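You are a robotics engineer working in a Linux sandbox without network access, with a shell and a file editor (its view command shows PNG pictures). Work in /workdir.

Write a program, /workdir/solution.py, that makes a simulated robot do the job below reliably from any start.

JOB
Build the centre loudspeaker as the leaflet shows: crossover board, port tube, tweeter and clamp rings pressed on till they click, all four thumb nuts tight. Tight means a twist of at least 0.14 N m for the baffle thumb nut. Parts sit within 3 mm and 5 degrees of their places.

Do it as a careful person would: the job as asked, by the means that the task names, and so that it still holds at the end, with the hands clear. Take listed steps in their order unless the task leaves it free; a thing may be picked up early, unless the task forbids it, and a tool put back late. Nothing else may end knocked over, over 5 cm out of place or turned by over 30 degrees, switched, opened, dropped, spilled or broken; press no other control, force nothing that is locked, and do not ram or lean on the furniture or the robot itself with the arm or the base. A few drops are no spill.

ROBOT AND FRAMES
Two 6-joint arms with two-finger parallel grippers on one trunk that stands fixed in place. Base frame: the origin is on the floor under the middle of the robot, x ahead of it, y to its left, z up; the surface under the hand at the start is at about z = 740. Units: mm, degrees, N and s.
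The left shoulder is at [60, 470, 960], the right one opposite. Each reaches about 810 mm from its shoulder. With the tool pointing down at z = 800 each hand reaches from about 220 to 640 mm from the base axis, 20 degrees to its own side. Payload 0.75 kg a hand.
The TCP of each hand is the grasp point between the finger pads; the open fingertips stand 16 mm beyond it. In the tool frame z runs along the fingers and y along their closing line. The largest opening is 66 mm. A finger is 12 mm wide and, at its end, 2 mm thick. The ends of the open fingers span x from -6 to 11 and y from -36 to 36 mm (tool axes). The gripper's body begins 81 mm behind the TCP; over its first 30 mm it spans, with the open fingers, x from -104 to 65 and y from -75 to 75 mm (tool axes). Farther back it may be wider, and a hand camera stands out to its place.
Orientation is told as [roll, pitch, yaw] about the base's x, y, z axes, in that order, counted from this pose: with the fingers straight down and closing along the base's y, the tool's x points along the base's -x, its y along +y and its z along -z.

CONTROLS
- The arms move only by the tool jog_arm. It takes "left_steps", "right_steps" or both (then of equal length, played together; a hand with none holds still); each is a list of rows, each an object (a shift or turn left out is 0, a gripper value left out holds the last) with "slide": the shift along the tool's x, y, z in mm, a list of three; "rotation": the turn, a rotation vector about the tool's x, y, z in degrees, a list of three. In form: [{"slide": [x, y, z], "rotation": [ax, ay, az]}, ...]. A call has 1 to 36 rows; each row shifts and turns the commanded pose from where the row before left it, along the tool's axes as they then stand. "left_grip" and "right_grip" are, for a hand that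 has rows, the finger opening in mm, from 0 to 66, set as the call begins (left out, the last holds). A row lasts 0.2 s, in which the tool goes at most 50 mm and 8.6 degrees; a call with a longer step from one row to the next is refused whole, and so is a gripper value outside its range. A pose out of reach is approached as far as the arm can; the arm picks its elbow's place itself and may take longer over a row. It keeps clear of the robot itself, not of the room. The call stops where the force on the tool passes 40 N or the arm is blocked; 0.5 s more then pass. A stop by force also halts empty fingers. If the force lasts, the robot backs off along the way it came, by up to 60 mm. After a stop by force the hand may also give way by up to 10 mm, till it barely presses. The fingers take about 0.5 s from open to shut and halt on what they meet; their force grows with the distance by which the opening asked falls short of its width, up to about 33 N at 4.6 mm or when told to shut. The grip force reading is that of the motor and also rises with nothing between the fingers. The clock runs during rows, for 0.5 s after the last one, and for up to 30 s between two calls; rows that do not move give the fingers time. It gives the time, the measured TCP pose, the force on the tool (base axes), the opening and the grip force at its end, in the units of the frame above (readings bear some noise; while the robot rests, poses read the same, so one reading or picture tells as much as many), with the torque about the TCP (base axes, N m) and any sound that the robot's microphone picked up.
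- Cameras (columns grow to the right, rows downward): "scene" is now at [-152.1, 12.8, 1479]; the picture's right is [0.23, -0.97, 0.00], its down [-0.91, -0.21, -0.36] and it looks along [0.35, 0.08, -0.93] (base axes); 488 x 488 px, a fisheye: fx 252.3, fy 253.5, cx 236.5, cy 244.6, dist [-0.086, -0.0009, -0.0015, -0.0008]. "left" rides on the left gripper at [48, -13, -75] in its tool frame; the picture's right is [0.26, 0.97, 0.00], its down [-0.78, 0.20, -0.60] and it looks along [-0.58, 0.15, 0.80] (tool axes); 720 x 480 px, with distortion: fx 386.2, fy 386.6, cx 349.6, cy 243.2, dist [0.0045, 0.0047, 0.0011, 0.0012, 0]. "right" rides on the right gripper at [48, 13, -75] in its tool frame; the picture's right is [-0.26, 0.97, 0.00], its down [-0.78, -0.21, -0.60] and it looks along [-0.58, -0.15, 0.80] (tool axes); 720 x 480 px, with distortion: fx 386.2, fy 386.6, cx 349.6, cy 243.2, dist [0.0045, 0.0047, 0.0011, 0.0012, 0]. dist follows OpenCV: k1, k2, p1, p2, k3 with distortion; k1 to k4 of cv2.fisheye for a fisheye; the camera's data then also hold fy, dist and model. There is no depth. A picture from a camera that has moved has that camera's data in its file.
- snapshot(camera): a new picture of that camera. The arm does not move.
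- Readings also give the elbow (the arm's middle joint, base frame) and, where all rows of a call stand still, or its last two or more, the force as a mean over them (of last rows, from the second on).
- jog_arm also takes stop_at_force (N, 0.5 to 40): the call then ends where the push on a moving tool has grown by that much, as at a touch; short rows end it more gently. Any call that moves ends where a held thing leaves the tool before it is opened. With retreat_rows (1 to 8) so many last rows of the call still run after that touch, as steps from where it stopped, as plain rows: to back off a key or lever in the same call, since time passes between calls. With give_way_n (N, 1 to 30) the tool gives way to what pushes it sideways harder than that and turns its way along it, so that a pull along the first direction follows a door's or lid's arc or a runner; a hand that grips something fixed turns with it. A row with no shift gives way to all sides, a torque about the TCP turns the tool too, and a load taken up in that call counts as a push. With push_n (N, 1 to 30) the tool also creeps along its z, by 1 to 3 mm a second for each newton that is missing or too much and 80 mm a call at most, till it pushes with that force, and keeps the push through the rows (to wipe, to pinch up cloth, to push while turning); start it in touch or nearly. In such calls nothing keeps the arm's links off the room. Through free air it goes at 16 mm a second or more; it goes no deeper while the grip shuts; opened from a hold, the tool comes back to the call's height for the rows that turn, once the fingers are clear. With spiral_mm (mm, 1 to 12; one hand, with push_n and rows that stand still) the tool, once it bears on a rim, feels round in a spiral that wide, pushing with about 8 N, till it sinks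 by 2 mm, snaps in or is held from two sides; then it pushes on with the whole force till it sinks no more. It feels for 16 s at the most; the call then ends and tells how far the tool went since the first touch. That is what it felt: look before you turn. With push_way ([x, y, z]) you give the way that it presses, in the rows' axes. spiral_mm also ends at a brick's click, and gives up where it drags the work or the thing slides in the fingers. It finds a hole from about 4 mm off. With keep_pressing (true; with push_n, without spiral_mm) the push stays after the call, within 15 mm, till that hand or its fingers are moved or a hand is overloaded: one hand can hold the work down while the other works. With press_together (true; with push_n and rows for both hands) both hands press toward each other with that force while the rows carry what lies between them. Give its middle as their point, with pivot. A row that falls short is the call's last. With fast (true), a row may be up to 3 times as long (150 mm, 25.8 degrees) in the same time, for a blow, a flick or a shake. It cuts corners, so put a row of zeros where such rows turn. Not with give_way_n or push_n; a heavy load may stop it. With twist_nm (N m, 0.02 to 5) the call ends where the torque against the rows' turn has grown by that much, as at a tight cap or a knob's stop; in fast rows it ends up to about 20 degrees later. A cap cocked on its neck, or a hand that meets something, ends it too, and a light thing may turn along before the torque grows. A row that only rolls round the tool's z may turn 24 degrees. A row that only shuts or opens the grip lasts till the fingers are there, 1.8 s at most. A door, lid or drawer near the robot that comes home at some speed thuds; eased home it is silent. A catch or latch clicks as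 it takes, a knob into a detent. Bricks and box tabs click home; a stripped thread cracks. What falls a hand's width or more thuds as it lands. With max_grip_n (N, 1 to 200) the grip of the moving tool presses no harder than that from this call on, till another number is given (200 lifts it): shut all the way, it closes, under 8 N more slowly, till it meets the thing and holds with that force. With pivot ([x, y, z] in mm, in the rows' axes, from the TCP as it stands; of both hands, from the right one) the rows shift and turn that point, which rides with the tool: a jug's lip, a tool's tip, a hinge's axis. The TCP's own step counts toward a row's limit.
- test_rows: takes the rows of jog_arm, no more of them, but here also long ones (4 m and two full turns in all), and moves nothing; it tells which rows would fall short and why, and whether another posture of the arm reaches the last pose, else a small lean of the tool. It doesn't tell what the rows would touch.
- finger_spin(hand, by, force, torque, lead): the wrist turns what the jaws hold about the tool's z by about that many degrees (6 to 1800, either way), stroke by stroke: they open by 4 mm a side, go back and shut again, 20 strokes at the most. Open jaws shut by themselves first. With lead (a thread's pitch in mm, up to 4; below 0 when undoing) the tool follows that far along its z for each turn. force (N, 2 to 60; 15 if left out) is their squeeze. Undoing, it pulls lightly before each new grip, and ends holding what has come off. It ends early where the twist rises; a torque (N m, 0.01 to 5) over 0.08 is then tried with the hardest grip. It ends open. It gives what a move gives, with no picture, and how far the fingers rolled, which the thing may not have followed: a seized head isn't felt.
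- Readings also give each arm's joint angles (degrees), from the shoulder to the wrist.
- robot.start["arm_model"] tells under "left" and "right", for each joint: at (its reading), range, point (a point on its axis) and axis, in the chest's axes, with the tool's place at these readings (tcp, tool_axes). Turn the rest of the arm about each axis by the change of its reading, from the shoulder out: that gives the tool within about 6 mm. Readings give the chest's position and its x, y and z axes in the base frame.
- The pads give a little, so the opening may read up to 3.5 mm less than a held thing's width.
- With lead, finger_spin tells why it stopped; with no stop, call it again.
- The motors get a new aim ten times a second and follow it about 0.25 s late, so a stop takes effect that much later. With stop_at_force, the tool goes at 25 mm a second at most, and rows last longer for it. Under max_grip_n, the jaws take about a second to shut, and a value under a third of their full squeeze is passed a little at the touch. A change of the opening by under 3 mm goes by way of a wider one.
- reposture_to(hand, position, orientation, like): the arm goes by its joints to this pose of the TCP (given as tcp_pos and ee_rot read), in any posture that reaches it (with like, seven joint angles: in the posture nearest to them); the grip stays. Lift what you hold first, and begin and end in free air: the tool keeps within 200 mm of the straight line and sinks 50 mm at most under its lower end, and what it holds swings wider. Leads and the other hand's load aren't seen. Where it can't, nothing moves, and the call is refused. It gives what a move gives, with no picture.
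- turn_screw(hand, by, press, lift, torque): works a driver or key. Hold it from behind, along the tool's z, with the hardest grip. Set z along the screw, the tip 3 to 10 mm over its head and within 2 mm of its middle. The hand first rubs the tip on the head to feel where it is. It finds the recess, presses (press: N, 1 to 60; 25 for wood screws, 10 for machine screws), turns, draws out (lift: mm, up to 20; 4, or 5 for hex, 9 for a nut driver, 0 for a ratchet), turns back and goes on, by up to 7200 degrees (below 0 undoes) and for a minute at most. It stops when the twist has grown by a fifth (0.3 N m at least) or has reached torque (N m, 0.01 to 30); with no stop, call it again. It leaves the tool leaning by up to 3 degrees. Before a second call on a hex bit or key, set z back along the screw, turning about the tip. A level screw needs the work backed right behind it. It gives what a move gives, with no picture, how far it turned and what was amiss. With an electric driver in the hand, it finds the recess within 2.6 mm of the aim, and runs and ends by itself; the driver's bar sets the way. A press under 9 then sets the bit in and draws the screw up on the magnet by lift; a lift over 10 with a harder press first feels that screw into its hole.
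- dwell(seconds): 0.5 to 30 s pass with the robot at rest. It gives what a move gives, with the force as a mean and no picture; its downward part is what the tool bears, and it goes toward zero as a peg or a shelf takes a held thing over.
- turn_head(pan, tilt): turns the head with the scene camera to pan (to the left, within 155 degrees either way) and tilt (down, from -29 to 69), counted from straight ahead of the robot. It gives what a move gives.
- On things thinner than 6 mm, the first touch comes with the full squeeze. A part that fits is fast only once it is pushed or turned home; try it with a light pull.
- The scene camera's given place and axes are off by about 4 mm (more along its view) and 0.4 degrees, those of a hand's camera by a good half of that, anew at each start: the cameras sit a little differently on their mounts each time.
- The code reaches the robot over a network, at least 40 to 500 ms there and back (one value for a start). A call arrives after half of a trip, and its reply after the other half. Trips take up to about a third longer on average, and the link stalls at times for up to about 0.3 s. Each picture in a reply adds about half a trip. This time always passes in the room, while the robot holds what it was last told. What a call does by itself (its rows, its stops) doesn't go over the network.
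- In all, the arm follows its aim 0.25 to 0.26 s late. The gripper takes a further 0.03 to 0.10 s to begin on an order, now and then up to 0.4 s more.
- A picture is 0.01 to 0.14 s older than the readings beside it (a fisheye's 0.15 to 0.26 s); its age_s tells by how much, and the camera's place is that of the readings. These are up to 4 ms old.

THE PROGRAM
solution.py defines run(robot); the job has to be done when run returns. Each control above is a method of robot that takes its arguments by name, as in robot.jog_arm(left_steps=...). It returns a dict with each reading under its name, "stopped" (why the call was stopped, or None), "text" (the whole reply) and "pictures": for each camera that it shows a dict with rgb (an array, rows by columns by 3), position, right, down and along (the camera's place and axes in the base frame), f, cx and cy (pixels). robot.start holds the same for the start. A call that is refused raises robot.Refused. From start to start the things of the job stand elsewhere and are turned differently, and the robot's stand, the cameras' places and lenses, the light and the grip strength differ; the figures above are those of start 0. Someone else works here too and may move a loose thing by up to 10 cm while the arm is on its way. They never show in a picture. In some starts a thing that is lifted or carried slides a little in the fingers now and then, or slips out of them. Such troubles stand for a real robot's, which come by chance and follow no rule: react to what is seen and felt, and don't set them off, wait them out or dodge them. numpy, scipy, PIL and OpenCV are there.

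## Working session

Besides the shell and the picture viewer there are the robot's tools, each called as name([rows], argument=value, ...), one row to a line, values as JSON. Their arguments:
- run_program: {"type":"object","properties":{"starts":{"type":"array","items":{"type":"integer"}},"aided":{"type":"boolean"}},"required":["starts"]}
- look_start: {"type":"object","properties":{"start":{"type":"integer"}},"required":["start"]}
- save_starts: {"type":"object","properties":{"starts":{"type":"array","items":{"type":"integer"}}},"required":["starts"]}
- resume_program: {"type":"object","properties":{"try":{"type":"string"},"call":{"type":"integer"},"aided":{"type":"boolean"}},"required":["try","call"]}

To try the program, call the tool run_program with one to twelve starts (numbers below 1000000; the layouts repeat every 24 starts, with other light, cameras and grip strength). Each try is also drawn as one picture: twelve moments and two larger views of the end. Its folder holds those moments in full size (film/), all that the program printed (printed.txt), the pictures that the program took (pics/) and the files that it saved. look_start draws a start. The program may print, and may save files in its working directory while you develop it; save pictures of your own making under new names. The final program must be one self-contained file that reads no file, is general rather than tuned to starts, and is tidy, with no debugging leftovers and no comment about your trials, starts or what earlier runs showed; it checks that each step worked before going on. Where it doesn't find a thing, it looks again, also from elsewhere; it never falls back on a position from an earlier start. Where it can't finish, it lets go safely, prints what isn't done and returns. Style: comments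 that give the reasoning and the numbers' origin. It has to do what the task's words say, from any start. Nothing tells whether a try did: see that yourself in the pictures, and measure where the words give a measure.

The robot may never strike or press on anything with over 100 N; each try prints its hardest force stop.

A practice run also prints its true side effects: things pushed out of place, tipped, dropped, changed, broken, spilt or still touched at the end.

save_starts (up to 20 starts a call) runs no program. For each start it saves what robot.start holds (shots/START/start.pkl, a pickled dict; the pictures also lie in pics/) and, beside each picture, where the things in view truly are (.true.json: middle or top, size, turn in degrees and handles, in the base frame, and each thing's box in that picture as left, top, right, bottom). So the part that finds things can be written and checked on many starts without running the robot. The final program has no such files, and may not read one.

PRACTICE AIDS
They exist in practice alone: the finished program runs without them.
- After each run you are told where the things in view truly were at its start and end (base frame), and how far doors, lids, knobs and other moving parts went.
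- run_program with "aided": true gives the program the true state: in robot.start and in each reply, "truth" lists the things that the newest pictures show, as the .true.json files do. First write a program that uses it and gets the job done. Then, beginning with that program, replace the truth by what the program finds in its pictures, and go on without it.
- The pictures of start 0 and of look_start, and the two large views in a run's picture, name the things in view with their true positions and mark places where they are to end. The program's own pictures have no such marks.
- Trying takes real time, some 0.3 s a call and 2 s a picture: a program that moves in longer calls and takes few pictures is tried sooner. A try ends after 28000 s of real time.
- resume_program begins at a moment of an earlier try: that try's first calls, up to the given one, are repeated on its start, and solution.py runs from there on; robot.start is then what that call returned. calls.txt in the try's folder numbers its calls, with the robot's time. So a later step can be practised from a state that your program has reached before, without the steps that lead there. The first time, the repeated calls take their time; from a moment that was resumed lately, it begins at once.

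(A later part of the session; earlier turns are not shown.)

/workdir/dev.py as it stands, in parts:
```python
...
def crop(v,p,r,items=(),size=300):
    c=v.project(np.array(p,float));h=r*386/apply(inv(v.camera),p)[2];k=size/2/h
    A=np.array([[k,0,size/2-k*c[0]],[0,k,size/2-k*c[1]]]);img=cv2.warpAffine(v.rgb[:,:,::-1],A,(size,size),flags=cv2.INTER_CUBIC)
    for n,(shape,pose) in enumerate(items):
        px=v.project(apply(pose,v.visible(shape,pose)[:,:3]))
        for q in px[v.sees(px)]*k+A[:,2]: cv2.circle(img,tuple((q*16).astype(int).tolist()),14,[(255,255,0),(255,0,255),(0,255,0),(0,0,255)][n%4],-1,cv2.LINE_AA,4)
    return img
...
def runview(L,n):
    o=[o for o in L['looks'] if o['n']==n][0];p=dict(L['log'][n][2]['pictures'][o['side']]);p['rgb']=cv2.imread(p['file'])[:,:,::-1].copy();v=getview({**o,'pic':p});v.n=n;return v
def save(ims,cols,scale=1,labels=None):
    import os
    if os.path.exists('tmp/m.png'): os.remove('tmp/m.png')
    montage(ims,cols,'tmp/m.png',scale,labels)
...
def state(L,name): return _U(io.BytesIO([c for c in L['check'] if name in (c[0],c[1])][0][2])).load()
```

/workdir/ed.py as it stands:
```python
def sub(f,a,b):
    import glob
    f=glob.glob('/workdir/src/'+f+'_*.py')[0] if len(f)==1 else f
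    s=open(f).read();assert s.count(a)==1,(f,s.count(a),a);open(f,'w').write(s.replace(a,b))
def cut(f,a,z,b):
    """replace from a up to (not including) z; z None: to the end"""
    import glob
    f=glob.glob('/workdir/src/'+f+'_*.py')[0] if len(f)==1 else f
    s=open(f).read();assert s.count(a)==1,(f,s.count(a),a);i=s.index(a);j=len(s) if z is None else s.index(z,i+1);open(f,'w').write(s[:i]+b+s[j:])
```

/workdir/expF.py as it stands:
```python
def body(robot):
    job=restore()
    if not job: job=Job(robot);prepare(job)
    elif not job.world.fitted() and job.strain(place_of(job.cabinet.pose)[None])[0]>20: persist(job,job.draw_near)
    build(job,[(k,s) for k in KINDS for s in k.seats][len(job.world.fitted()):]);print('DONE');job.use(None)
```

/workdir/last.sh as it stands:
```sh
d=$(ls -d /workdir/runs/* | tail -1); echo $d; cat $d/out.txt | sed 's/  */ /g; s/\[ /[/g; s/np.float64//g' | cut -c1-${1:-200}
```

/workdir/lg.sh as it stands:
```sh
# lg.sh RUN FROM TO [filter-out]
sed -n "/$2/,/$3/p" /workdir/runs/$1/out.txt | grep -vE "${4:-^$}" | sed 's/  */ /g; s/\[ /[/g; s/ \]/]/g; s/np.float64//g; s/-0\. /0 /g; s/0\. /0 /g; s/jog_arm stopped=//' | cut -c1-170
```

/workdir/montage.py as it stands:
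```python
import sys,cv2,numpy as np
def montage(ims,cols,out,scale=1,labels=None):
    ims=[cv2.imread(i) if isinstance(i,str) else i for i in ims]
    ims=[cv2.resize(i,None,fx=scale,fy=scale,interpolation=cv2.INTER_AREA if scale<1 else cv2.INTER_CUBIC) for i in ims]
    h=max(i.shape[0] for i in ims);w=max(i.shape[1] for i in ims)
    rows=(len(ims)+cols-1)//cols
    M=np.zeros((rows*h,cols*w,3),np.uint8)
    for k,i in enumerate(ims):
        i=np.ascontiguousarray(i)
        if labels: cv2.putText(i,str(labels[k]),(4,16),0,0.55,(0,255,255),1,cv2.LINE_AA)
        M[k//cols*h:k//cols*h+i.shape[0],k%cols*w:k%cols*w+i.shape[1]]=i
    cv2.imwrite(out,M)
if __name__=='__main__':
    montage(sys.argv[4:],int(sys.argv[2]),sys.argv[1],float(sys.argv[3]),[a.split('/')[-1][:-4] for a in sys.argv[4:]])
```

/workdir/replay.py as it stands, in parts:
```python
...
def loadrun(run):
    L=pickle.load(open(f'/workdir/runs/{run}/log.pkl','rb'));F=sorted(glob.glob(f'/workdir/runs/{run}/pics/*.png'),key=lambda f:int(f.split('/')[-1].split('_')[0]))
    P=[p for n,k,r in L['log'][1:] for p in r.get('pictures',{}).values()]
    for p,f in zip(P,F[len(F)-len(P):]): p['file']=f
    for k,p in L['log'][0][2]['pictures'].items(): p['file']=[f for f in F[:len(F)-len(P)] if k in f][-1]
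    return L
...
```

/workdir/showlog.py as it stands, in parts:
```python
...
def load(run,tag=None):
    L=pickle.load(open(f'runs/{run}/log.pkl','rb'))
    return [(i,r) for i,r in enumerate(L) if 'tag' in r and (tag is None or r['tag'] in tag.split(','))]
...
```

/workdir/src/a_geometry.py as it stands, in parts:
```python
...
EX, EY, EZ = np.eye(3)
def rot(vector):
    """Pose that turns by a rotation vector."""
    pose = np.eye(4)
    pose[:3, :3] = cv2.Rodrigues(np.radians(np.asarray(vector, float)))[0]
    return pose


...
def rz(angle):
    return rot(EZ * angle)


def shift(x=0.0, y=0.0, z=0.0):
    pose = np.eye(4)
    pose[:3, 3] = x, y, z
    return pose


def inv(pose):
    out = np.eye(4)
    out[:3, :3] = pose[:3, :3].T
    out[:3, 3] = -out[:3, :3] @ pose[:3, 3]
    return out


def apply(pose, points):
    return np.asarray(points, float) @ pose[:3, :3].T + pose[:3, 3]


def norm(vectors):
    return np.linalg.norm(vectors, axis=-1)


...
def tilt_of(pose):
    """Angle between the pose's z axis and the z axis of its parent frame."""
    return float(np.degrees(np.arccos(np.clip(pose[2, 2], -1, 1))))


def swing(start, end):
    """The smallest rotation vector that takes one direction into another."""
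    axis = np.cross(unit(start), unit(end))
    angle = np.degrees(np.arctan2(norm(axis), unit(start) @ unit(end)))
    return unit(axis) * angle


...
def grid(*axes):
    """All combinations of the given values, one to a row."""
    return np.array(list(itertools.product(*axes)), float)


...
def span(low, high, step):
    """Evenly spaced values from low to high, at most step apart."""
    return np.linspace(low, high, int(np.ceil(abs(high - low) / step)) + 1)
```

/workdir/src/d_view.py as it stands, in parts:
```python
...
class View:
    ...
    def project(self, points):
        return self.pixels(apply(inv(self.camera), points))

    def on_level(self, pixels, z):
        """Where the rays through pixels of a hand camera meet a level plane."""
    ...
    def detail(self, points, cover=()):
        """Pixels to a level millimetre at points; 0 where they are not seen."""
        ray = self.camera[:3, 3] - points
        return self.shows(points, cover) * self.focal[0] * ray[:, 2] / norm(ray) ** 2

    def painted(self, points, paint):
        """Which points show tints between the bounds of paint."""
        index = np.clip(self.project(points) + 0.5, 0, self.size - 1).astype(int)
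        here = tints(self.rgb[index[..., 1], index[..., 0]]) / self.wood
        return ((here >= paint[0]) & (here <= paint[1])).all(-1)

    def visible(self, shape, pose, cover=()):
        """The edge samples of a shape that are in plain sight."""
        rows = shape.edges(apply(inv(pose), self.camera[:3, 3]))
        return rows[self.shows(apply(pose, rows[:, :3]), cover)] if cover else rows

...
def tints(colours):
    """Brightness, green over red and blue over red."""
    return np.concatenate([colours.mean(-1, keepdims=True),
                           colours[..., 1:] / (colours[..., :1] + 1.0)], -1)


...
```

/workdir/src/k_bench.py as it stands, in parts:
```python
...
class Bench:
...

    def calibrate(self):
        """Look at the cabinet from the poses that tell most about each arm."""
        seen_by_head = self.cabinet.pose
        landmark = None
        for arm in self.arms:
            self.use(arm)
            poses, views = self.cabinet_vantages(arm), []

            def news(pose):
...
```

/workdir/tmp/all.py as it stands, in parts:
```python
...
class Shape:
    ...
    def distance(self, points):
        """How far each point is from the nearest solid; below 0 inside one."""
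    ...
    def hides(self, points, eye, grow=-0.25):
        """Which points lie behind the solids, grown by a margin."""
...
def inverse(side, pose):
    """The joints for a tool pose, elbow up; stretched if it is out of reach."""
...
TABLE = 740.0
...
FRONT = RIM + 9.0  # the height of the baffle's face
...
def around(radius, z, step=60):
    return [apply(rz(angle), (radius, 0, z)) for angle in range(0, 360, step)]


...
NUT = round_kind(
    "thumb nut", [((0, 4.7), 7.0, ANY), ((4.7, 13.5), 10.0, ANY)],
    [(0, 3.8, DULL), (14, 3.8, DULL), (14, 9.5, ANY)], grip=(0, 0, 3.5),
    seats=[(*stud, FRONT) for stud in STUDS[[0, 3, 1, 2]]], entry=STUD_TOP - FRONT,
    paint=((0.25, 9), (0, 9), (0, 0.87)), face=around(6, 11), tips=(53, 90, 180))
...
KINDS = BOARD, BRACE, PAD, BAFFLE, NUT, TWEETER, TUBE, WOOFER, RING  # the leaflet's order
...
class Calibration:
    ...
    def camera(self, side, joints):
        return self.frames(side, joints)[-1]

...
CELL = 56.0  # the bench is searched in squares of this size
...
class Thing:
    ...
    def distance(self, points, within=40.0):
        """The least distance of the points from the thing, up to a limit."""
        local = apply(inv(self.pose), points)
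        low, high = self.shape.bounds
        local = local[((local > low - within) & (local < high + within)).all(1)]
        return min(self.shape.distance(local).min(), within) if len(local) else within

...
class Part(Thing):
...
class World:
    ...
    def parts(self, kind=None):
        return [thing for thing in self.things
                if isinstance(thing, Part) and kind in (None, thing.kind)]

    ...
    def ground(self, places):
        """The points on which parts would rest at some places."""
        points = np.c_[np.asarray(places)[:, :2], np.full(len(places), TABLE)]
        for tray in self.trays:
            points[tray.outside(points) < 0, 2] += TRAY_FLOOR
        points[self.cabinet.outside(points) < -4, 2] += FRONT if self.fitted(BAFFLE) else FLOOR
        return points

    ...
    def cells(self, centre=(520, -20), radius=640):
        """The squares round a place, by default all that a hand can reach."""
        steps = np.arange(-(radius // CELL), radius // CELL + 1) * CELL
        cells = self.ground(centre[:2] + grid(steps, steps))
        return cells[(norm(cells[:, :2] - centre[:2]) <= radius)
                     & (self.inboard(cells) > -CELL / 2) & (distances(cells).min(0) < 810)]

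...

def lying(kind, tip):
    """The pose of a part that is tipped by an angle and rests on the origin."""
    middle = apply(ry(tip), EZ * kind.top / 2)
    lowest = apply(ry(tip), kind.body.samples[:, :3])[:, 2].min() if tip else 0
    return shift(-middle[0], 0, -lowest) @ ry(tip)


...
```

```bash
cd /workdir; for s in 1 13 8; do echo "# $s"; grep -E "close thumb|^  thumb nut|carry thumb" runs/021_start$s/out.txt | sed 's/  */ /g; s/np.float64//g; s/array//g' | cut -c1-130; done; sh lg.sh 021_start1 "STEP thumb nut 731" "at 784" | cut -c1-100
```

```text
# 1
 close thumb nut [ 527. -191. 753.] 0.91 [(0.67, 0), (0.49, 180), (0.36, 53)] 78
 close thumb nut [583. 55. 747.] 0.91 [] 78
 close thumb nut [ 639. -165. 747.] 0.87 [(0.66, 0), (0.62, 180), (0.4, 53)] 83
 close thumb nut [373. -56. 747.] 0.87 [(0.85, 0), (0.59, 180), (0.51, 53)] 87
 close thumb nut [ 348. -573. 747.] 0.43 [(0.52, 90), (0.49, 90), (0.47, 90)] 91
 close thumb nut [585. 54. 750.] 0.58 [] 91
 close thumb nut [ 494. -588. 750.] 0.56 [(0.59, 90), (0.53, 90), (0.42, 90)] 95
 close thumb nut [ 424. -574. 750.] 0.44 [(0.51, 90), (0.42, 90), (0.36, 90)] 99
 close thumb nut [ 463. -572. 750.] 0.41 [(0.58, 90), (0.57, 90), (0.49, 90)] 103
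 close thumb nut [ 385. -574. 750.] 0.40 [(0.51, 90), (0.48, 90), (0.39, 90)] 107
 close thumb nut [ 349. -573. 750.] 0.40 [(0.66, 90), (0.65, 90), (0.49, 90)] 111
 thumb nut [ 527. -191. 752.] tilt 0 ('err', ([-3.4, 2. , -0.7]), 0, 0)
 thumb nut [ 638. -165. 746.] tilt 0 ('err', ([-2.7, 2.7, -0.7]), 0, 0)
 thumb nut [373. -56. 746.] tilt 0 ('err', ([-3.7, 0.6, -0.6]), 0, 0)
 thumb nut [ 347. -589. 750.] tilt 90 ('err', ([-182.5, -395.8, -3.4]), 0, 0)
carry thumb nut [373. -56. 746.] 0 -> [ 370. -150. 746.] 0 150
carry thumb nut [ 370. -150. 753.] 0 -> [305. 6. 824.] 0 390
carry thumb nut [ 638. -165. 746.] 0 -> [301. -1. 825.] 0 635
carry thumb nut [ 347. -589. 750.] 90 -> [ 510. -300. 746.] 0 731
 close thumb nut [ 390. -575. 750.] 0.56 [(0.53, 90), (0.47, 90), (0.46, 90)] 744
 close thumb nut [ 349. -575. 750.] 0.54 [(0.51, 90), (0.46, 90), (0.39, 53)] 748
 close thumb nut [ 456. -588. 749.] 0.50 [(0.54, 90), (0.52, 90), (0.51, 90)] 752
 close thumb nut [ 418. -600. 749.] 0.49 [(0.62, 90), (0.62, 90), (0.62, 90)] 756
carry thumb nut [ 423. -589. 750.] 90 -> [ 513. -305. 752.] 53 756
 close thumb nut [ 531. -589. 747.] 0.40 [(0.43, 90), (0.36, 90), (0.35, 90)] 770
 close thumb nut [ 353. -598. 750.] 0.52 [(0.51, 90), (0.49, 90), (0.42, 90)] 774
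 close thumb nut [ 347. -574. 750.] 0.48 [(0.57, 90), (0.52, 90), (0.4, 90)] 778
 close thumb nut [ 426. -599. 749.] 0.46 [(0.62, 90), (0.41, 90), (0.33, 90)] 782
carry thumb nut [ 422. -588. 750.] 90 -> [ 510. -300. 746.] 0 782
 close thumb nut [ 350. -573. 747.] 0.42 [(0.55, 90), (0.52, 90), (0.46, 90)] 796
 close thumb nut [ 349. -573. 750.] 0.55 [(0.66, 90), (0.61, 90), (0.48, 90)] 800
carry thumb nut [ 347. -574. 750.] 90 -> [ 510. -300. 746.] 0 800
 close thumb nut [ 385. -691. 750.] 0.48 [(0.45, 90), (0.4, 90), (0.37, 90)] 812
 close thumb nut [ 392. -587. 750.] 0.48 [(0.52, 90), (0.5, 90), (0.48, 90)] 816
 close thumb nut [ 421. -588. 750.] 0.46 [(0.6, 90), (0.41, 90), (0.35, 90)] 820
 close thumb nut [ 348. -576. 750.] 0.46 [(0.56, 90), (0.52, 90), (0.52, 90)] 824
 close thumb nut [ 464. -575. 750.] 0.45 [(0.62, 90), (0.56, 90), (0.52, 90)] 828
 close thumb nut [ 354. -598. 750.] 0.44 [(0.53, 90), (0.5, 90), (0.46, 90)] 832
 close thumb nut [ 393. -611. 750.] 0.44 [(0.59, 90), (0.56, 90), (0.52, 90)] 836
 close thumb nut [ 347. -573. 750.] 0.54 [(0.61, 90), (0.56, 90), (0.53, 90)] 853
 close thumb nut [ 461. -588. 750.] 0.50 [(0.58, 90), (0.57, 90), (0.48, 90)] 857
 close thumb nut [ 387. -591. 750.] 0.50 [(0.65, 90), (0.6, 90), (0.57, 90)] 861
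carry thumb nut [ 388. -573. 750.] 90 -> [ 510. -300. 746.] 0 861
 close thumb nut [ 353. -573. 747.] 0.41 [(0.49, 90), (0.48, 90), (0.42, 90)] 873
 close thumb nut [ 347. -574. 750.] 0.50 [(0.64, 90), (0.55, 90), (0.45, 90)] 877
carry thumb nut [ 347. -573. 750.] 90 -> [ 510. -300. 746.] 0 877
# 13
 close thumb nut [308. -1. 747.] 0.84 [(0.81, 0), (0.51, 53), (0.5, 180)] 69
 close thumb nut [ 405. -356. 747.] 0.82 [(0.86, 0), (0.59, 180), (0.49, 53)] 73
 close thumb nut [ 645. -155. 747.] 0.80 [] 73
 close thumb nut [ 457. -336. 746.] 0.53 [(0.67, 90), (0.44, 90), (0.42, 0)] 77
 close thumb nut [ 465. -520. 747.] 0.42 [(0.59, 90), (0.53, 90), (0.5, 90)] 81
 close thumb nut [ 394. -548. 747.] 0.41 [(0.66, 90), (0.63, 90), (0.49, 90)] 85
 thumb nut [309. -0. 747.] tilt 0 ('err', ([ 2.7, 0.6, -0.4]), 0, 0)
 thumb nut [ 405. -356. 747.] tilt 0 ('err', ([ 2.4, 3.2, -0. ]), 0, 0)
 thumb nut [ 459. -336. 750.] tilt 90 ('err', ([ 4.1, -1. , 0.3]), 90, 0)
 thumb nut [ 396. -537. 750.] tilt 90 ('err', ([ -7.4, -177.7, 3.2]), 0, 0)
carry thumb nut [309. -0. 747.] 0 -> [370. -98. 746.] 0 162
carry thumb nut [370. -98. 753.] 0 -> [310. 62. 824.] 0 364
carry thumb nut [ 459. -336. 750.] 90 -> [311. 65. 824.] 0 551
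 close thumb nut [ 458. -336. 747.] 0.55 [(0.48, 0), (0.44, 53), (0.43, 90)] 568
 close thumb nut [ 458. -333. 750.] 0.79 [(0.49, 53), (0.48, 90), (0.47, 53)] 572
 close thumb nut [ 647. -155. 747.] 0.84 [] 586
 close thumb nut [ 459. -336. 747.] 0.46 [(0.72, 90), (0.68, 90), (0.5, 53)] 590
carry thumb nut [ 458. -333. 750.] 90 -> [311. 65. 824.] 0 590
carry thumb nut [ 396. -537. 750.] 90 -> [ 403. -262. 752.] 53 702
 close thumb nut [ 353. -536. 750.] 0.56 [(0.6, 90), (0.48, 90), (0.45, 90)] 716
 close thumb nut [ 500. -536. 750.] 0.56 [(0.57, 90), (0.57, 90), (0.55, 90)] 720
 close thumb nut [ 467. -537. 750.] 0.51 [(0.58, 90), (0.46, 90), (0.45, 90)] 724
 close thumb nut [ 392. -524. 750.] 0.51 [(0.49, 90), (0.45, 90), (0.43, 90)] 728
 close thumb nut [ 354. -516. 750.] 0.48 [(0.48, 90), (0.44, 90), (0.39, 90)] 732
 close thumb nut [ 428. -552. 750.] 0.47 [(0.66, 90), (0.63, 90), (0.56, 90)] 736
carry thumb nut [ 428. -539. 750.] 90 -> [ 410. -277. 746.] 0 736
 close thumb nut [ 548. -538. 747.] 0.44 [(0.48, 90), (0.35, 90), (0.3, 90)] 750
 close thumb nut [ 428. -539. 747.] 0.43 [(0.65, 90), (0.59, 90), (0.53, 90)] 754
carry thumb nut [ 428. -539. 750.] 90 -> [ 410. -277. 746.] 0 754
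 close thumb nut [ 359. -549. 750.] 0.51 [(0.46, 90), (0.45, 90), (0.34, 90)] 768
 close thumb nut [ 397. -525. 750.] 0.49 [(0.6, 90), (0.55, 90), (0.5, 90)] 772
 close thumb nut [ 501. -538. 749.] 0.48 [(0.55, 90), (0.53, 90), (0.49, 90)] 776
 close thumb nut [ 427. -539. 750.] 0.47 [(0.5, 90), (0.5, 90), (0.49, 90)] 780
 close thumb nut [ 465. -549. 750.] 0.46 [(0.6, 90), (0.43, 90), (0.34, 90)] 784
 close thumb nut [ 541. -539. 750.] 0.45 [(0.45, 90), (0.41, 90), (0.34, 90)] 788
 close thumb nut [ 358. -526. 750.] 0.44 [(0.52, 90), (0.51, 90), (0.33, 0)] 792
 close thumb nut [ 466. -520. 750.] 0.43 [(0.62, 90), (0.56, 90), (0.37, 90)] 796
 close thumb nut [ 398. -545. 750.] 0.43 [(0.62, 90), (0.47, 90), (0.44, 90)] 800
carry thumb nut [ 394. -539. 750.] 90 -> [ 390. -277. 746.] 0 800
 close thumb nut [ 500. -524. 750.] 0.61 [(0.49, 90), (0.48, 90), (0.39, 90)] 812
 close thumb nut [ 392. -524. 750.] 0.57 [(0.55, 90), (0.5, 90), (0.32, 0)] 816
 close thumb nut [ 467. -524. 750.] 0.56 [(0.69, 90), (0.59, 90), (0.59, 90)] 820
carry thumb nut [ 468. -523. 750.] 90 -> [ 410. -277. 746.] 0 820
 close thumb nut [ 355. -523. 747.] 0.40 [(0.58, 90), (0.5, 90), (0.5, 90)] 834
 close thumb nut [ 354. -524. 750.] 0.55 [(0.48, 90), (0.47, 90), (0.38, 90)] 838
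 close thumb nut [ 501. -538. 750.] 0.51 [(0.46, 90), (0.46, 90), (0.33, 90)] 842
 close thumb nut [ 540. -520. 750.] 0.50 [(0.52, 90), (0.48, 90), (0.38, 90)] 846
 close thumb nut [ 539. -549. 750.] 0.48 [(0.5, 90), (0.5, 90), (0.5, 90)] 850
 close thumb nut [ 465. -549. 750.] 0.44 [(0.72, 90), (0.4, 90), (0.36, 90)] 854
carry thumb nut [ 468. -539. 750.] 90 -> [ 410. -277. 746.] 0 854
# 8
 close thumb nut [311. 39. 747.] 0.91 [(0.89, 0), (0.49, 53), (0.47, 180)] 79
 close thumb nut [ 525. -196. 753.] 0.84 [(0.82, 0), (0.53, 180), (0.5, 53)] 84
 close thumb nut [531. -83. 746.] 0.76 [] 84
 close thumb nut [476. -93. 746.] 0.53 [] 84
 close thumb nut [ 375. -575. 747.] 0.43 [(0.43, 90), (0.42, 90), (0.4, 90)] 88
 close thumb nut [532. -83. 747.] 0.87 [] 98
 close thumb nut [ 300. -569. 750.] 0.53 [(0.55, 90), (0.45, 90), (0.41, 90)] 102
 close thumb nut [473. -95. 750.] 0.51 [] 102
 close thumb nut [ 380. -589. 750.] 0.49 [(0.61, 90), (0.53, 90), (0.37, 90)] 106
 close thumb nut [552. 368. 756.] 0.48 [(0.41, 90), (0.36, 53), (0.33, 53)] 111
 close thumb nut [ 493. -575. 750.] 0.42 [(0.55, 90), (0.49, 90), (0.49, 90)] 116
 close thumb nut [ 342. -575. 750.] 0.40 [(0.51, 90), (0.47, 90), (0.46, 90)] 120
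 close thumb nut [531. -83. 746.] 0.76 [] 149
 close thumb nut [475. -93. 747.] 0.52 [] 149
 close thumb nut [532. -83. 747.] 0.87 [] 149
 close thumb nut [476. -94. 749.] 0.58 [] 149
 close thumb nut [554. 322. 756.] 0.57 [(0.46, 90), (0.41, 90), (0.38, 90)] 153
 close thumb nut [ 378. -574. 750.] 0.48 [(0.64, 90), (0.45, 90), (0.44, 90)] 158
 close thumb nut [532. -83. 746.] 0.76 [] 187
 close thumb nut [288. 531. 753.] 0.51 [(0.71, 90), (0.53, 90), (0.45, 90)] 191
 thumb nut [311. 39. 747.] tilt 0 ('err', ([ 3.7, 0.7, -0.3]), 0, 0)
 thumb nut [ 525. -196. 753.] tilt 0 ('err', ([ 4.7, 1.2, -0.2]), 0, 0)
 thumb nut [ 380. -574. 750.] tilt 90 ('err', ([-139.9, -377.2, -3. ]), 0, 0)
 thumb nut [313. 530. 756.] tilt 90 ('err', ([ 5.6, 491.7, 8.9]), 0, 0)
carry thumb nut [311. 39. 747.] 0 -> [ 330. -149. 746.] 0 210
 close thumb nut [237. 158. 831.] 0.91 [(0.74, 0), (0.6, 53), (0.58, 90)] 512
carry thumb nut [313. 530. 756.] 90 -> [320. 498. 746.] 0 708
carry thumb nut [ 380. -574. 750.] 90 -> [243. 24. 830.] 53 733
 close thumb nut [ 304. -574. 750.] 0.54 [(0.45, 90), (0.39, 90), (0.34, 53)] 746
 close thumb nut [ 376. -574. 750.] 0.54 [(0.74, 90), (0.57, 90), (0.41, 90)] 750
 close thumb nut [ 452. -573. 750.] 0.50 [(0.56, 90), (0.53, 90), (0.5, 90)] 754
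 close thumb nut [ 343. -574. 750.] 0.50 [(0.59, 90), (0.54, 90), (0.52, 90)] 758
 close thumb nut [ 310. -605. 749.] 0.47 [(0.53, 90), (0.37, 53), (0.35, 90)] 762
 close thumb nut [ 420. -575. 750.] 0.47 [(0.67, 90), (0.48, 90), (0.42, 90)] 766
carry thumb nut [ 378. -574. 750.] 90 -> [239. 27. 825.] 0 766
 close thumb nut [ 414. -574. 747.] 0.45 [(0.65, 90), (0.57, 90), (0.44, 90)] 778
carry thumb nut [ 418. -574. 750.] 90 -> [239. 27. 825.] 0 778
 close thumb nut [ 308. -610. 747.] 0.44 [(0.48, 90), (0.42, 90), (0.31, 53)] 790
 close thumb nut [ 417. -574. 747.] 0.42 [(0.5, 90), (0.43, 90), (0.34, 90)] 794
 close thumb nut [ 492. -589. 747.] 0.41 [(0.59, 90), (0.57, 90), (0.4, 90)] 798
 close thumb nut [ 309. -574. 747.] 0.41 [(0.48, 90), (0.45, 90), (0.37, 90)] 802
 close thumb nut [ 495. -573. 750.] 0.56 [(0.39, 90), (0.37, 90), (0.36, 90)] 806
 close thumb nut [ 345. -589. 750.] 0.52 [(0.57, 90), (0.57, 90), (0.54, 90)] 810
 close thumb nut [ 490. -608. 750.] 0.46 [(0.6, 90), (0.55, 90), (0.41, 90)] 814
 close thumb nut [ 418. -574. 750.] 0.41 [(0.62, 90), (0.51, 90), (0.4, 53)] 818
carry thumb nut [ 418. -574. 750.] 90 -> [239. 27. 825.] 0 818
 close thumb nut [ 379. -574. 747.] 0.41 [(0.5, 90), (0.48, 90), (0.4, 90)] 830
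 close thumb nut [ 418. -573. 747.] 0.41 [(0.55, 90), (0.52, 90), (0.37, 90)] 834
 close thumb nut [ 418. -574. 750.] 0.53 [(0.62, 90), (0.54, 90), (0.36, 0)] 838
 close thumb nut [ 312. -609. 750.] 0.47 [(0.69, 90), (0.6, 90), (0.52, 90)] 842
carry thumb nut [ 304. -589. 750.] 90 -> [239. 27. 825.] 0 842
STEP thumb nut 731
carry thumb nut [347. -589. 750.] 90 -> [510 -300 746.] 0 731
 watch 0.38 57 [1.7 -0.5 0 1.9] 734
 watch 0.38 57 [1.8 -0.5 0 1.6] 734
Trying again: the thumb nut is no longer where it lay.
 at 734
 close thumb nut [390 -575. 750.] 0.56 [(0.53, 90), (0.47, 90), (0.46, 90)] 744
 close thumb nut [349. -575. 750.] 0.54 [(0.51, 90), (0.46, 90), (0.39, 53)] 748
 close thumb nut [456. -588. 749.] 0.50 [(0.54, 90), (0.52, 90), (0.51, 90)] 752
 close thumb nut [418. -600 749.] 0.49 [(0.62, 90), (0.62, 90), (0.62, 90)] 756
carry thumb nut [423. -589. 750.] 90 -> [513. -305. 752.] 53 756
 watch 0.38 56 [-1.6 1.2 0 5.] 758
 watch 0.39 58 [-1.6 1.4 0 6.1] 758
Trying again: the thumb nut is no longer where it lay.
 at 758
 close thumb nut [531. -589. 747.] 0.40 [(0.43, 90), (0.36, 90), (0.35, 90)] 770
 close thumb nut [353. -598. 750.] 0.52 [(0.51, 90), (0.49, 90), (0.42, 90)] 774
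 close thumb nut [347. -574. 750.] 0.48 [(0.57, 90), (0.52, 90), (0.4, 90)] 778
 close thumb nut [426. -599. 749.] 0.46 [(0.62, 90), (0.41, 90), (0.33, 90)] 782
carry thumb nut [422. -588. 750.] 90 -> [510 -300 746.] 0 782
 watch 0.44 66 [2. 1.9 0 -10.4] 784
 watch 0.48 73 [1.8 -1.9 0 10.7] 784
Trying again: the thumb nut is no longer where it lay.
 at 784
```

```bash
cd /workdir; cat > t43.py <<'E'
from dev import *
ims=[];lab=[]
for run,ns,p in (('021_start1',(109,111,734),(347,-589,750)),('021_start13',(75,77,553,556,570,572,588,590),(458,-336,750)),('021_start8',(189,191),(313,530,756)),('021_start8',(748,750),(378,-574,750)),('021_start1',(76,78),(527,-191,752)),('021_start1',(81,83),(638,-165,746)),('021_start13',(852,854),(468,-539,750))):
    L=loadrun(run)
    for n in ns:
        try: v=runview(L,n)
        except IndexError: print(run,n);continue
        F=[f for f in L['fits'] if f[0]==n and norm(f[4][:3,3]-p)<20]
        f=max(F,key=lambda f:f[2]) if F else None
        ims.append(crop(v,p,32,[(NUT.shape,f[4])] if f else [],200));lab.append('%s %d %.2f'%(run[9:],n,f[2] if f else 0))
save(ims,7,1,lab)
import json
R=[]
for s in range(24):
    T={}
    for f in glob.glob(f'shots/{s}/pics/*.true.json'):
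        J=json.load(open(f));J=J if isinstance(J,list) else J.get('things',J)
        for t in J:
            if 'centre' in t: T[t['name'],tuple(t['centre'])]=t
    d=[c for n,c in T if 'driver tray' in n][0];p=[c for n,c in T if 'panel tray' in n][0]
    P=np.array([c for n,c in T if any(k.name in n for k in KINDS)]);O=np.array([c for n,c in T if not any(k.name in n for k in KINDS) and 'speaker' not in n]+[(0,-9999,0),(0,9999,0)])
    R.append([P[:,0].min(),P[:,0].max(),P[:,1].min()-d[1],P[:,1].max()-p[1],O[O[:,1]<d[1],1].max()-d[1],O[O[:,1]>d[1],1].min()-p[1]])
print(np.array(R).astype(int).T)
E
OMP_NUM_THREADS=1 python3 t43.py
```

```text
021_start1 76Traceback (most recent call last):
  File "/workdir/t43.py", line 20, in <module>
    d=[c for n,c in T if 'driver tray' in n][0];p=[c for n,c in T if 'panel tray' in n][0]
      ~~~~~~~~~~~~~~~~~~~~~~~~~~~~~~~~~~~~~~^^^
IndexError: list index out of range
```

View /workdir/tmp/m.png

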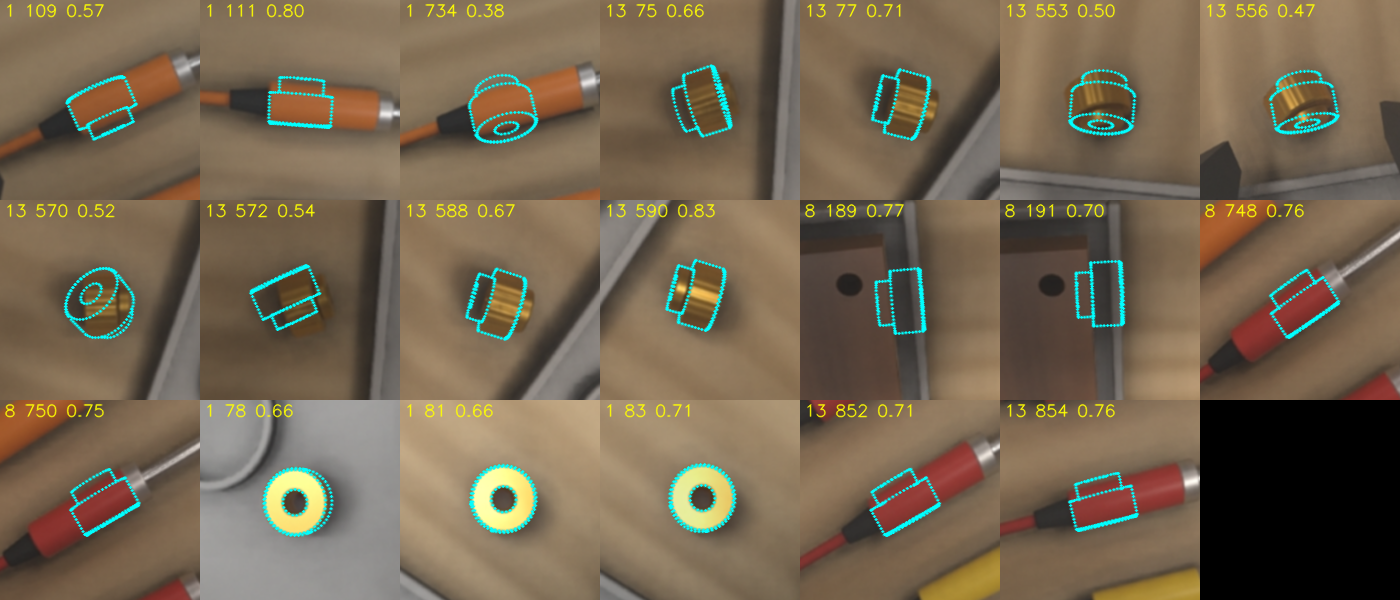

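```bash
cd /workdir; cat > t44.py <<'E'
from dev import *
ims=[];lab=[]
for run,ns,p in (('021_start1',(111,),(347,-589,750)),('021_start13',(75,553,572,590),(458,-336,750)),('021_start8',(189,),(313,530,756)),('021_start1',(83,),(638,-165,746)),('021_start13',(842,),(501,-538,750)),('021_start8',(79,),(311,39,747)),('021_start8',(512,),(237,158,831)),('021_start20',(528,),(265,-103,747)),('021_start1',(87,),(373,-56,747))):
    L=loadrun(run);J=state(L,'calibrate')
    for n in ns:
        try: v=runview(L,n)
        except IndexError: print(run,n);continue
        v.wood=[a for a in J.arms if a.side==v.side][0].sample.wood
        a=crop(v,p,25,[],115);t=tints(a[:,:,::-1].astype(float))/v.wood
        g=lambda x:cv2.applyColorMap(np.uint8(np.clip((x-.4)/.8,0,1)*255),cv2.COLORMAP_TURBO)
        m=np.uint8((t[...,2]<.82)&(t[...,1]>.77))[...,None].repeat(3,2)*255
        ims.append(np.vstack([a,g(t[...,1]),g(t[...,2]),m]));lab.append('%s %d'%(run[9:],n))
save(ims,12,1,lab)
E
OMP_NUM_THREADS=1 python3 t44.py
```

```text
(no output)
```

View /workdir/tmp/m.png

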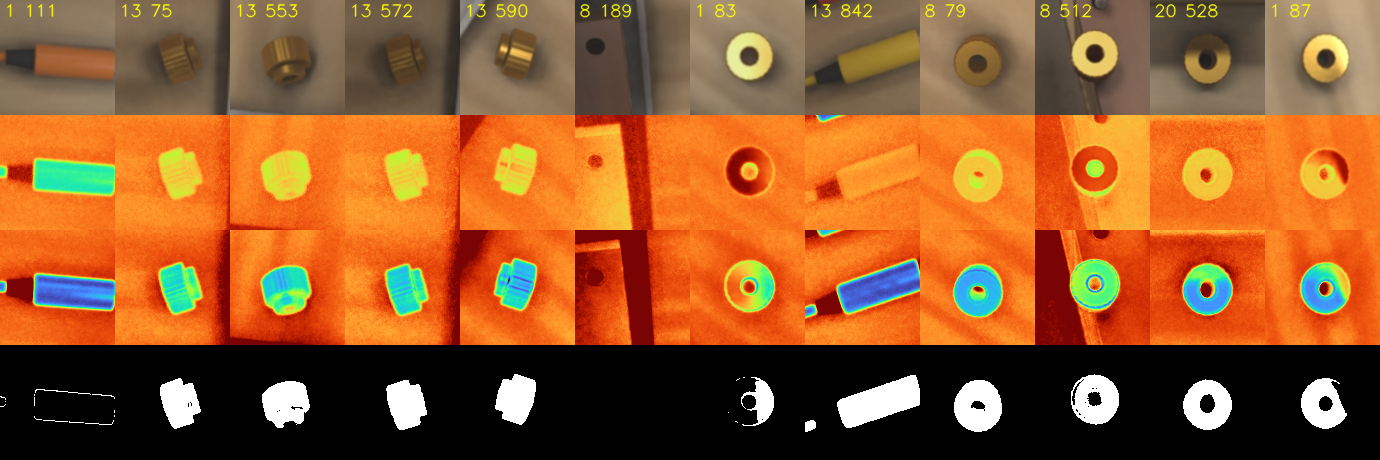

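```bash
cd /workdir; grep -l "checkpoint find_parts" runs/*/out.txt | cut -d/ -f2 | tr '\n' ' '; du -sh runs; df -h /workdir | tail -1; cat > e2.py <<'E'
from ed import *
cut('d','    def painted(self','    def visible','''    def tints_at(self, points):
        """The tints that points show, as multiples of those of the bench."""
        index = np.clip(self.project(points) + 0.5, 0, self.size - 1).astype(int)
        return tints(self.rgb[index[..., 1], index[..., 0]]) / self.wood

    def painted(self, points, paint):
        """Which points show tints between the bounds of paint."""
        here = self.tints_at(points)
        return ((here >= paint[0]) & (here <= paint[1])).all(-1)

''')
sub('h','''

def lying(kind, tip):''','''
    def brass_spots(self, views, cells):
        """The middles of patches of brass, about a nut's size, in some cells."""
        spots = []
        for view in views:
            mask = np.uint8(brassy(tints(view.rgb) / view.wood) & view.free)
            *_, stats, centres = cv2.connectedComponentsWithStats(
                cv2.morphologyEx(mask, cv2.MORPH_OPEN, np.ones((3, 3))))
            for (*_, width, height, _), centre in zip(stats[1:], centres[1:]):
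                spot = view.on_level(centre, TABLE + FRONT + 7)
                for _ in range(2):
                    spot = view.on_level(centre, self.ground(spot)[0, 2] + 7)
                size = np.array([width, height]) / view.focal * apply(inv(view.camera), spot)[0, 2]
                if (size.min() > 12 and size.max() < 45 and norm(cells - spot)[:].min() < 2 * CELL
                        and all(norm(spot[0] - other) > 12 for other in spots)):
                    spots.append(spot[0])
        return spots

    def nut_at(self, views, spot):
        """How well a nut's silhouette covers the brass at a spot, and in what pose.

        A nut's edges are too few to tell it from a shadow or a plug.
        """
        stances = [rz(yaw) @ lying(NUT, tip) for tip in (0, *NUT.tips)
                   for yaw in range(0, 360 if tip % 180 else 1, 10)]
        foot, cover = shift(*self.ground([spot])[0]), self.cover(*self.parts(NUT))
        sheet = grid(*[span(-24, 24, 0.8)] * 2)
        details = [view.detail(spot + around(8, 0), cover).min() for view in views]
        overlaps, poses = [], []
        for view in (views[n] for n in np.argsort(details)[-3:] if details[n] > max(details) / 2):
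            # The sheet faces the camera through the spot.
            eye = view.camera[:3, 3]
            axes = rot(swing(EZ, eye - spot))[:3, :2].T
            points = spot + sheet @ axes
            brass = middle_patch(brassy(view.tints_at(points)))
            if not brass.any():
                continue
            for stance in stances:
                pose = foot @ stance
                for _ in range(2):
                    covered = NUT.body.hides(apply(inv(pose), 2 * points - eye),
                                             apply(inv(pose), eye), 0)
                    step = points[brass].mean(0) - points[covered].mean(0)
                    pose = shift(*step - (eye - spot) * step[2] / (eye - spot)[2]) @ pose
                overlaps.append((covered & brass).sum() / (covered | brass).sum())
                poses.append(pose)
        if not poses:
            return 0.0, foot
        overlaps = np.reshape(overlaps, (-1, len(stances))).mean(0)
        overlaps[0] += 0.03  # from above, either way up looks alike
        return overlaps.max(), np.mean(poses[overlaps.argmax()::len(stances)], axis=0)


def brassy(tints):
    """Brass has less blue to its green than wood, and more green than orange."""
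    return (tints[..., 2] < 0.87 * tints[..., 1]) & (tints[..., 1] > 0.77)


def middle_patch(marks):
    """Of the marks on a square sheet, the patch nearest its middle, holes filled."""
    sheet = np.uint8(marks).reshape(round(len(marks) ** 0.5), -1)
    outlines = sorted(cv2.findContours(sheet, cv2.RETR_EXTERNAL, cv2.CHAIN_APPROX_NONE)[0],
                      key=lambda line: cv2.pointPolygonTest(line, [len(sheet) / 2] * 2, True))
    return cv2.drawContours(0 * sheet, outlines[-1:], -1, 1, cv2.FILLED).ravel() > 0


def lying(kind, tip):''')
E
python3 e2.py; cat > t45.py <<'E'
from dev import *
for run in sys.argv[1:]:
    L=loadrun(run)
    try: J=state(L,'find_parts')
    except Exception as e: print(run,e);continue
    W=J.world;W.things=[t for t in W.things if getattr(t,'kind',0) is not NUT]
    end=[c[1] for c in L['check'] if c[0]=='find_parts'][0];V=[];T={}
    for o in L['looks']:
        if o['n']<=min(end,85):
            v=runview(L,o['n']);a=[a for a in J.arms if a.side==v.side][0];v.wood=a.sample.wood
            v.camera=J.calibration.camera(v.side,inverse(v.side,v.given@inv(J.calibration.mounts[v.side])))
            if v.camera[2,3]>925: V.append(v)
            for t in L['log'][o['n']][2].get('truth') or []:
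                if 'nut' in t['name']: T[tuple(t['centre'])]=t
    t0=time.time();S=W.brass_spots(V,W.cells());S=[s for s in S if all(p.distance(s[None])>2 for p in W.parts())];R=sorted([W.nut_at(V,s) for s in S],key=lambda r:-r[0]);out=[]
    for o,P in R[:6]:
        m=Part(NUT,P).middle;t=min(T.values(),key=lambda t:norm(t['centre']-m));d=norm(t['centre']-m)
        out.append('%.2f:%s'%(o,'%d/%d'%(round(tilt_of(P)),t['tilt']) if d<12 else 'FALSE'))
    print(run,len(V),len(T),len(S),'%.0fs'%(time.time()-t0),*out)
E
OMP_NUM_THREADS=1 python3 t45.py $(ls runs | grep -E "^02[01]")
```

```text
020_start0 020_start15 020_start20 020_start3 021_start1 021_start13 021_start2 021_start20 021_start4 021_start8 3.3G	runs
/dev/vda        252G  5.2G   76G   7% /
020_start0 31 4 54 11s 0.98:0/0 0.97:0/0 0.93:0/0 0.91:0/0 0.90:90/0 0.66:FALSE
020_start15 32 4 38 6s 0.99:0/0 0.97:0/0 0.92:0/0 0.87:90/0 0.52:FALSE 0.50:FALSE
020_start20 32 4 55 7s 0.98:0/0 0.97:0/0 0.97:0/0 0.97:0/0 0.85:0/0 0.69:FALSE
020_start3 31 4 61 9s 0.99:0/0 0.88:90/0 0.85:90/0 0.74:90/0 0.72:0/0 0.66:FALSE
021_start1 31 4 40 8s 0.99:0/0 0.99:0/0 0.99:0/0 0.91:0/0 0.90:0/0 0.80:0/0
021_start13 27 4 44 13s 0.96:0/0 0.96:0/0 0.96:0/0 0.95:0/0 0.88:0/0 0.86:0/0
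021_start2 32 4 38 6s 0.99:0/0 0.96:0/0 0.96:0/0 0.87:90/0 0.60:FALSE 0.58:FALSE
021_start20 33 4 48 9s 0.99:0/0 0.97:0/0 0.97:0/0 0.90:0/0 0.86:53/0 0.61:FALSE
021_start4 31 4 58 12s 0.98:0/0 0.97:0/0 0.97:0/0 0.97:0/0 0.89:FALSE 0.68:FALSE
021_start8 30 4 55 13s 0.99:0/0 0.98:0/180 0.92:0/180 0.85:0/0 0.83:90/90 0.81:FALSE
```

```bash
cd /workdir; python3 - <<'E'
s=open('t45.py').read()
s=s.replace("for run in sys","ims=[];lab=[]\nfor run in sys").replace("R=sorted([W.nut_at(V,s) for s in S],key=lambda r:-r[0]);out=[]","R=sorted([(*W.nut_at(V,s),s) for s in S],key=lambda r:-r[0]);out=[];seen=[]")
s=s.replace("for o,P in R[:6]:","for o,P,s in R:").replace("        out.append(","""        if any(norm(m-q)<17 for q in seen) or len(seen)==6: continue
        seen.append(m)
        if (d<12 and (abs(tilt_of(P)-t['tilt'])>10 or o<.8)) or (d>12 and o>.7):
            D=[v.detail(s+around(8,0),W.cover()).min() for v in V]
            for n in np.argsort(D)[::-1][:3]: ims.append(crop(V[n],s,28,[(NUT.body,P)],115));lab.append('%s %.1f'%(run[9:],D[n]))
        out.append(""")
open('t45.py','w').write(s+"save(ims,12,1,lab)\n")
E
OMP_NUM_THREADS=1 python3 t45.py $(ls runs | grep -E "^02[01]")
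```

```text
020_start0 31 4 54 10s 0.98:0/0 0.97:0/0 0.93:0/0 0.91:0/0 0.66:FALSE 0.66:FALSE
020_start15 32 4 38 7s 0.99:0/0 0.97:0/0 0.92:0/0 0.87:90/0 0.52:FALSE 0.50:FALSE
020_start20 32 4 55 7s 0.98:0/0 0.97:0/0 0.97:0/0 0.85:0/0 0.69:FALSE 0.56:FALSE
020_start3 31 4 61 10s 0.99:0/0 0.88:90/0 0.85:90/0 0.72:0/0 0.66:FALSE 0.64:FALSE
021_start1 31 4 40 8s 0.99:0/0 0.99:0/0 0.99:0/0 0.90:0/0 0.70:FALSE 0.59:FALSE
021_start13 27 4 44 11s 0.96:0/0 0.96:0/0 0.88:0/0 0.82:90/90 0.81:FALSE 0.73:FALSE
021_start2 32 4 38 6s 0.99:0/0 0.96:0/0 0.96:0/0 0.87:90/0 0.60:FALSE 0.58:FALSE
021_start20 33 4 48 9s 0.99:0/0 0.97:0/0 0.97:0/0 0.86:53/0 0.61:FALSE 0.58:FALSE
021_start4 31 4 58 12s 0.98:0/0 0.97:0/0 0.97:0/0 0.97:0/0 0.89:FALSE 0.68:FALSE
021_start8 30 4 55 11s 0.99:0/0 0.98:0/180 0.85:0/0 0.83:90/90 0.81:FALSE 0.80:FALSE
```

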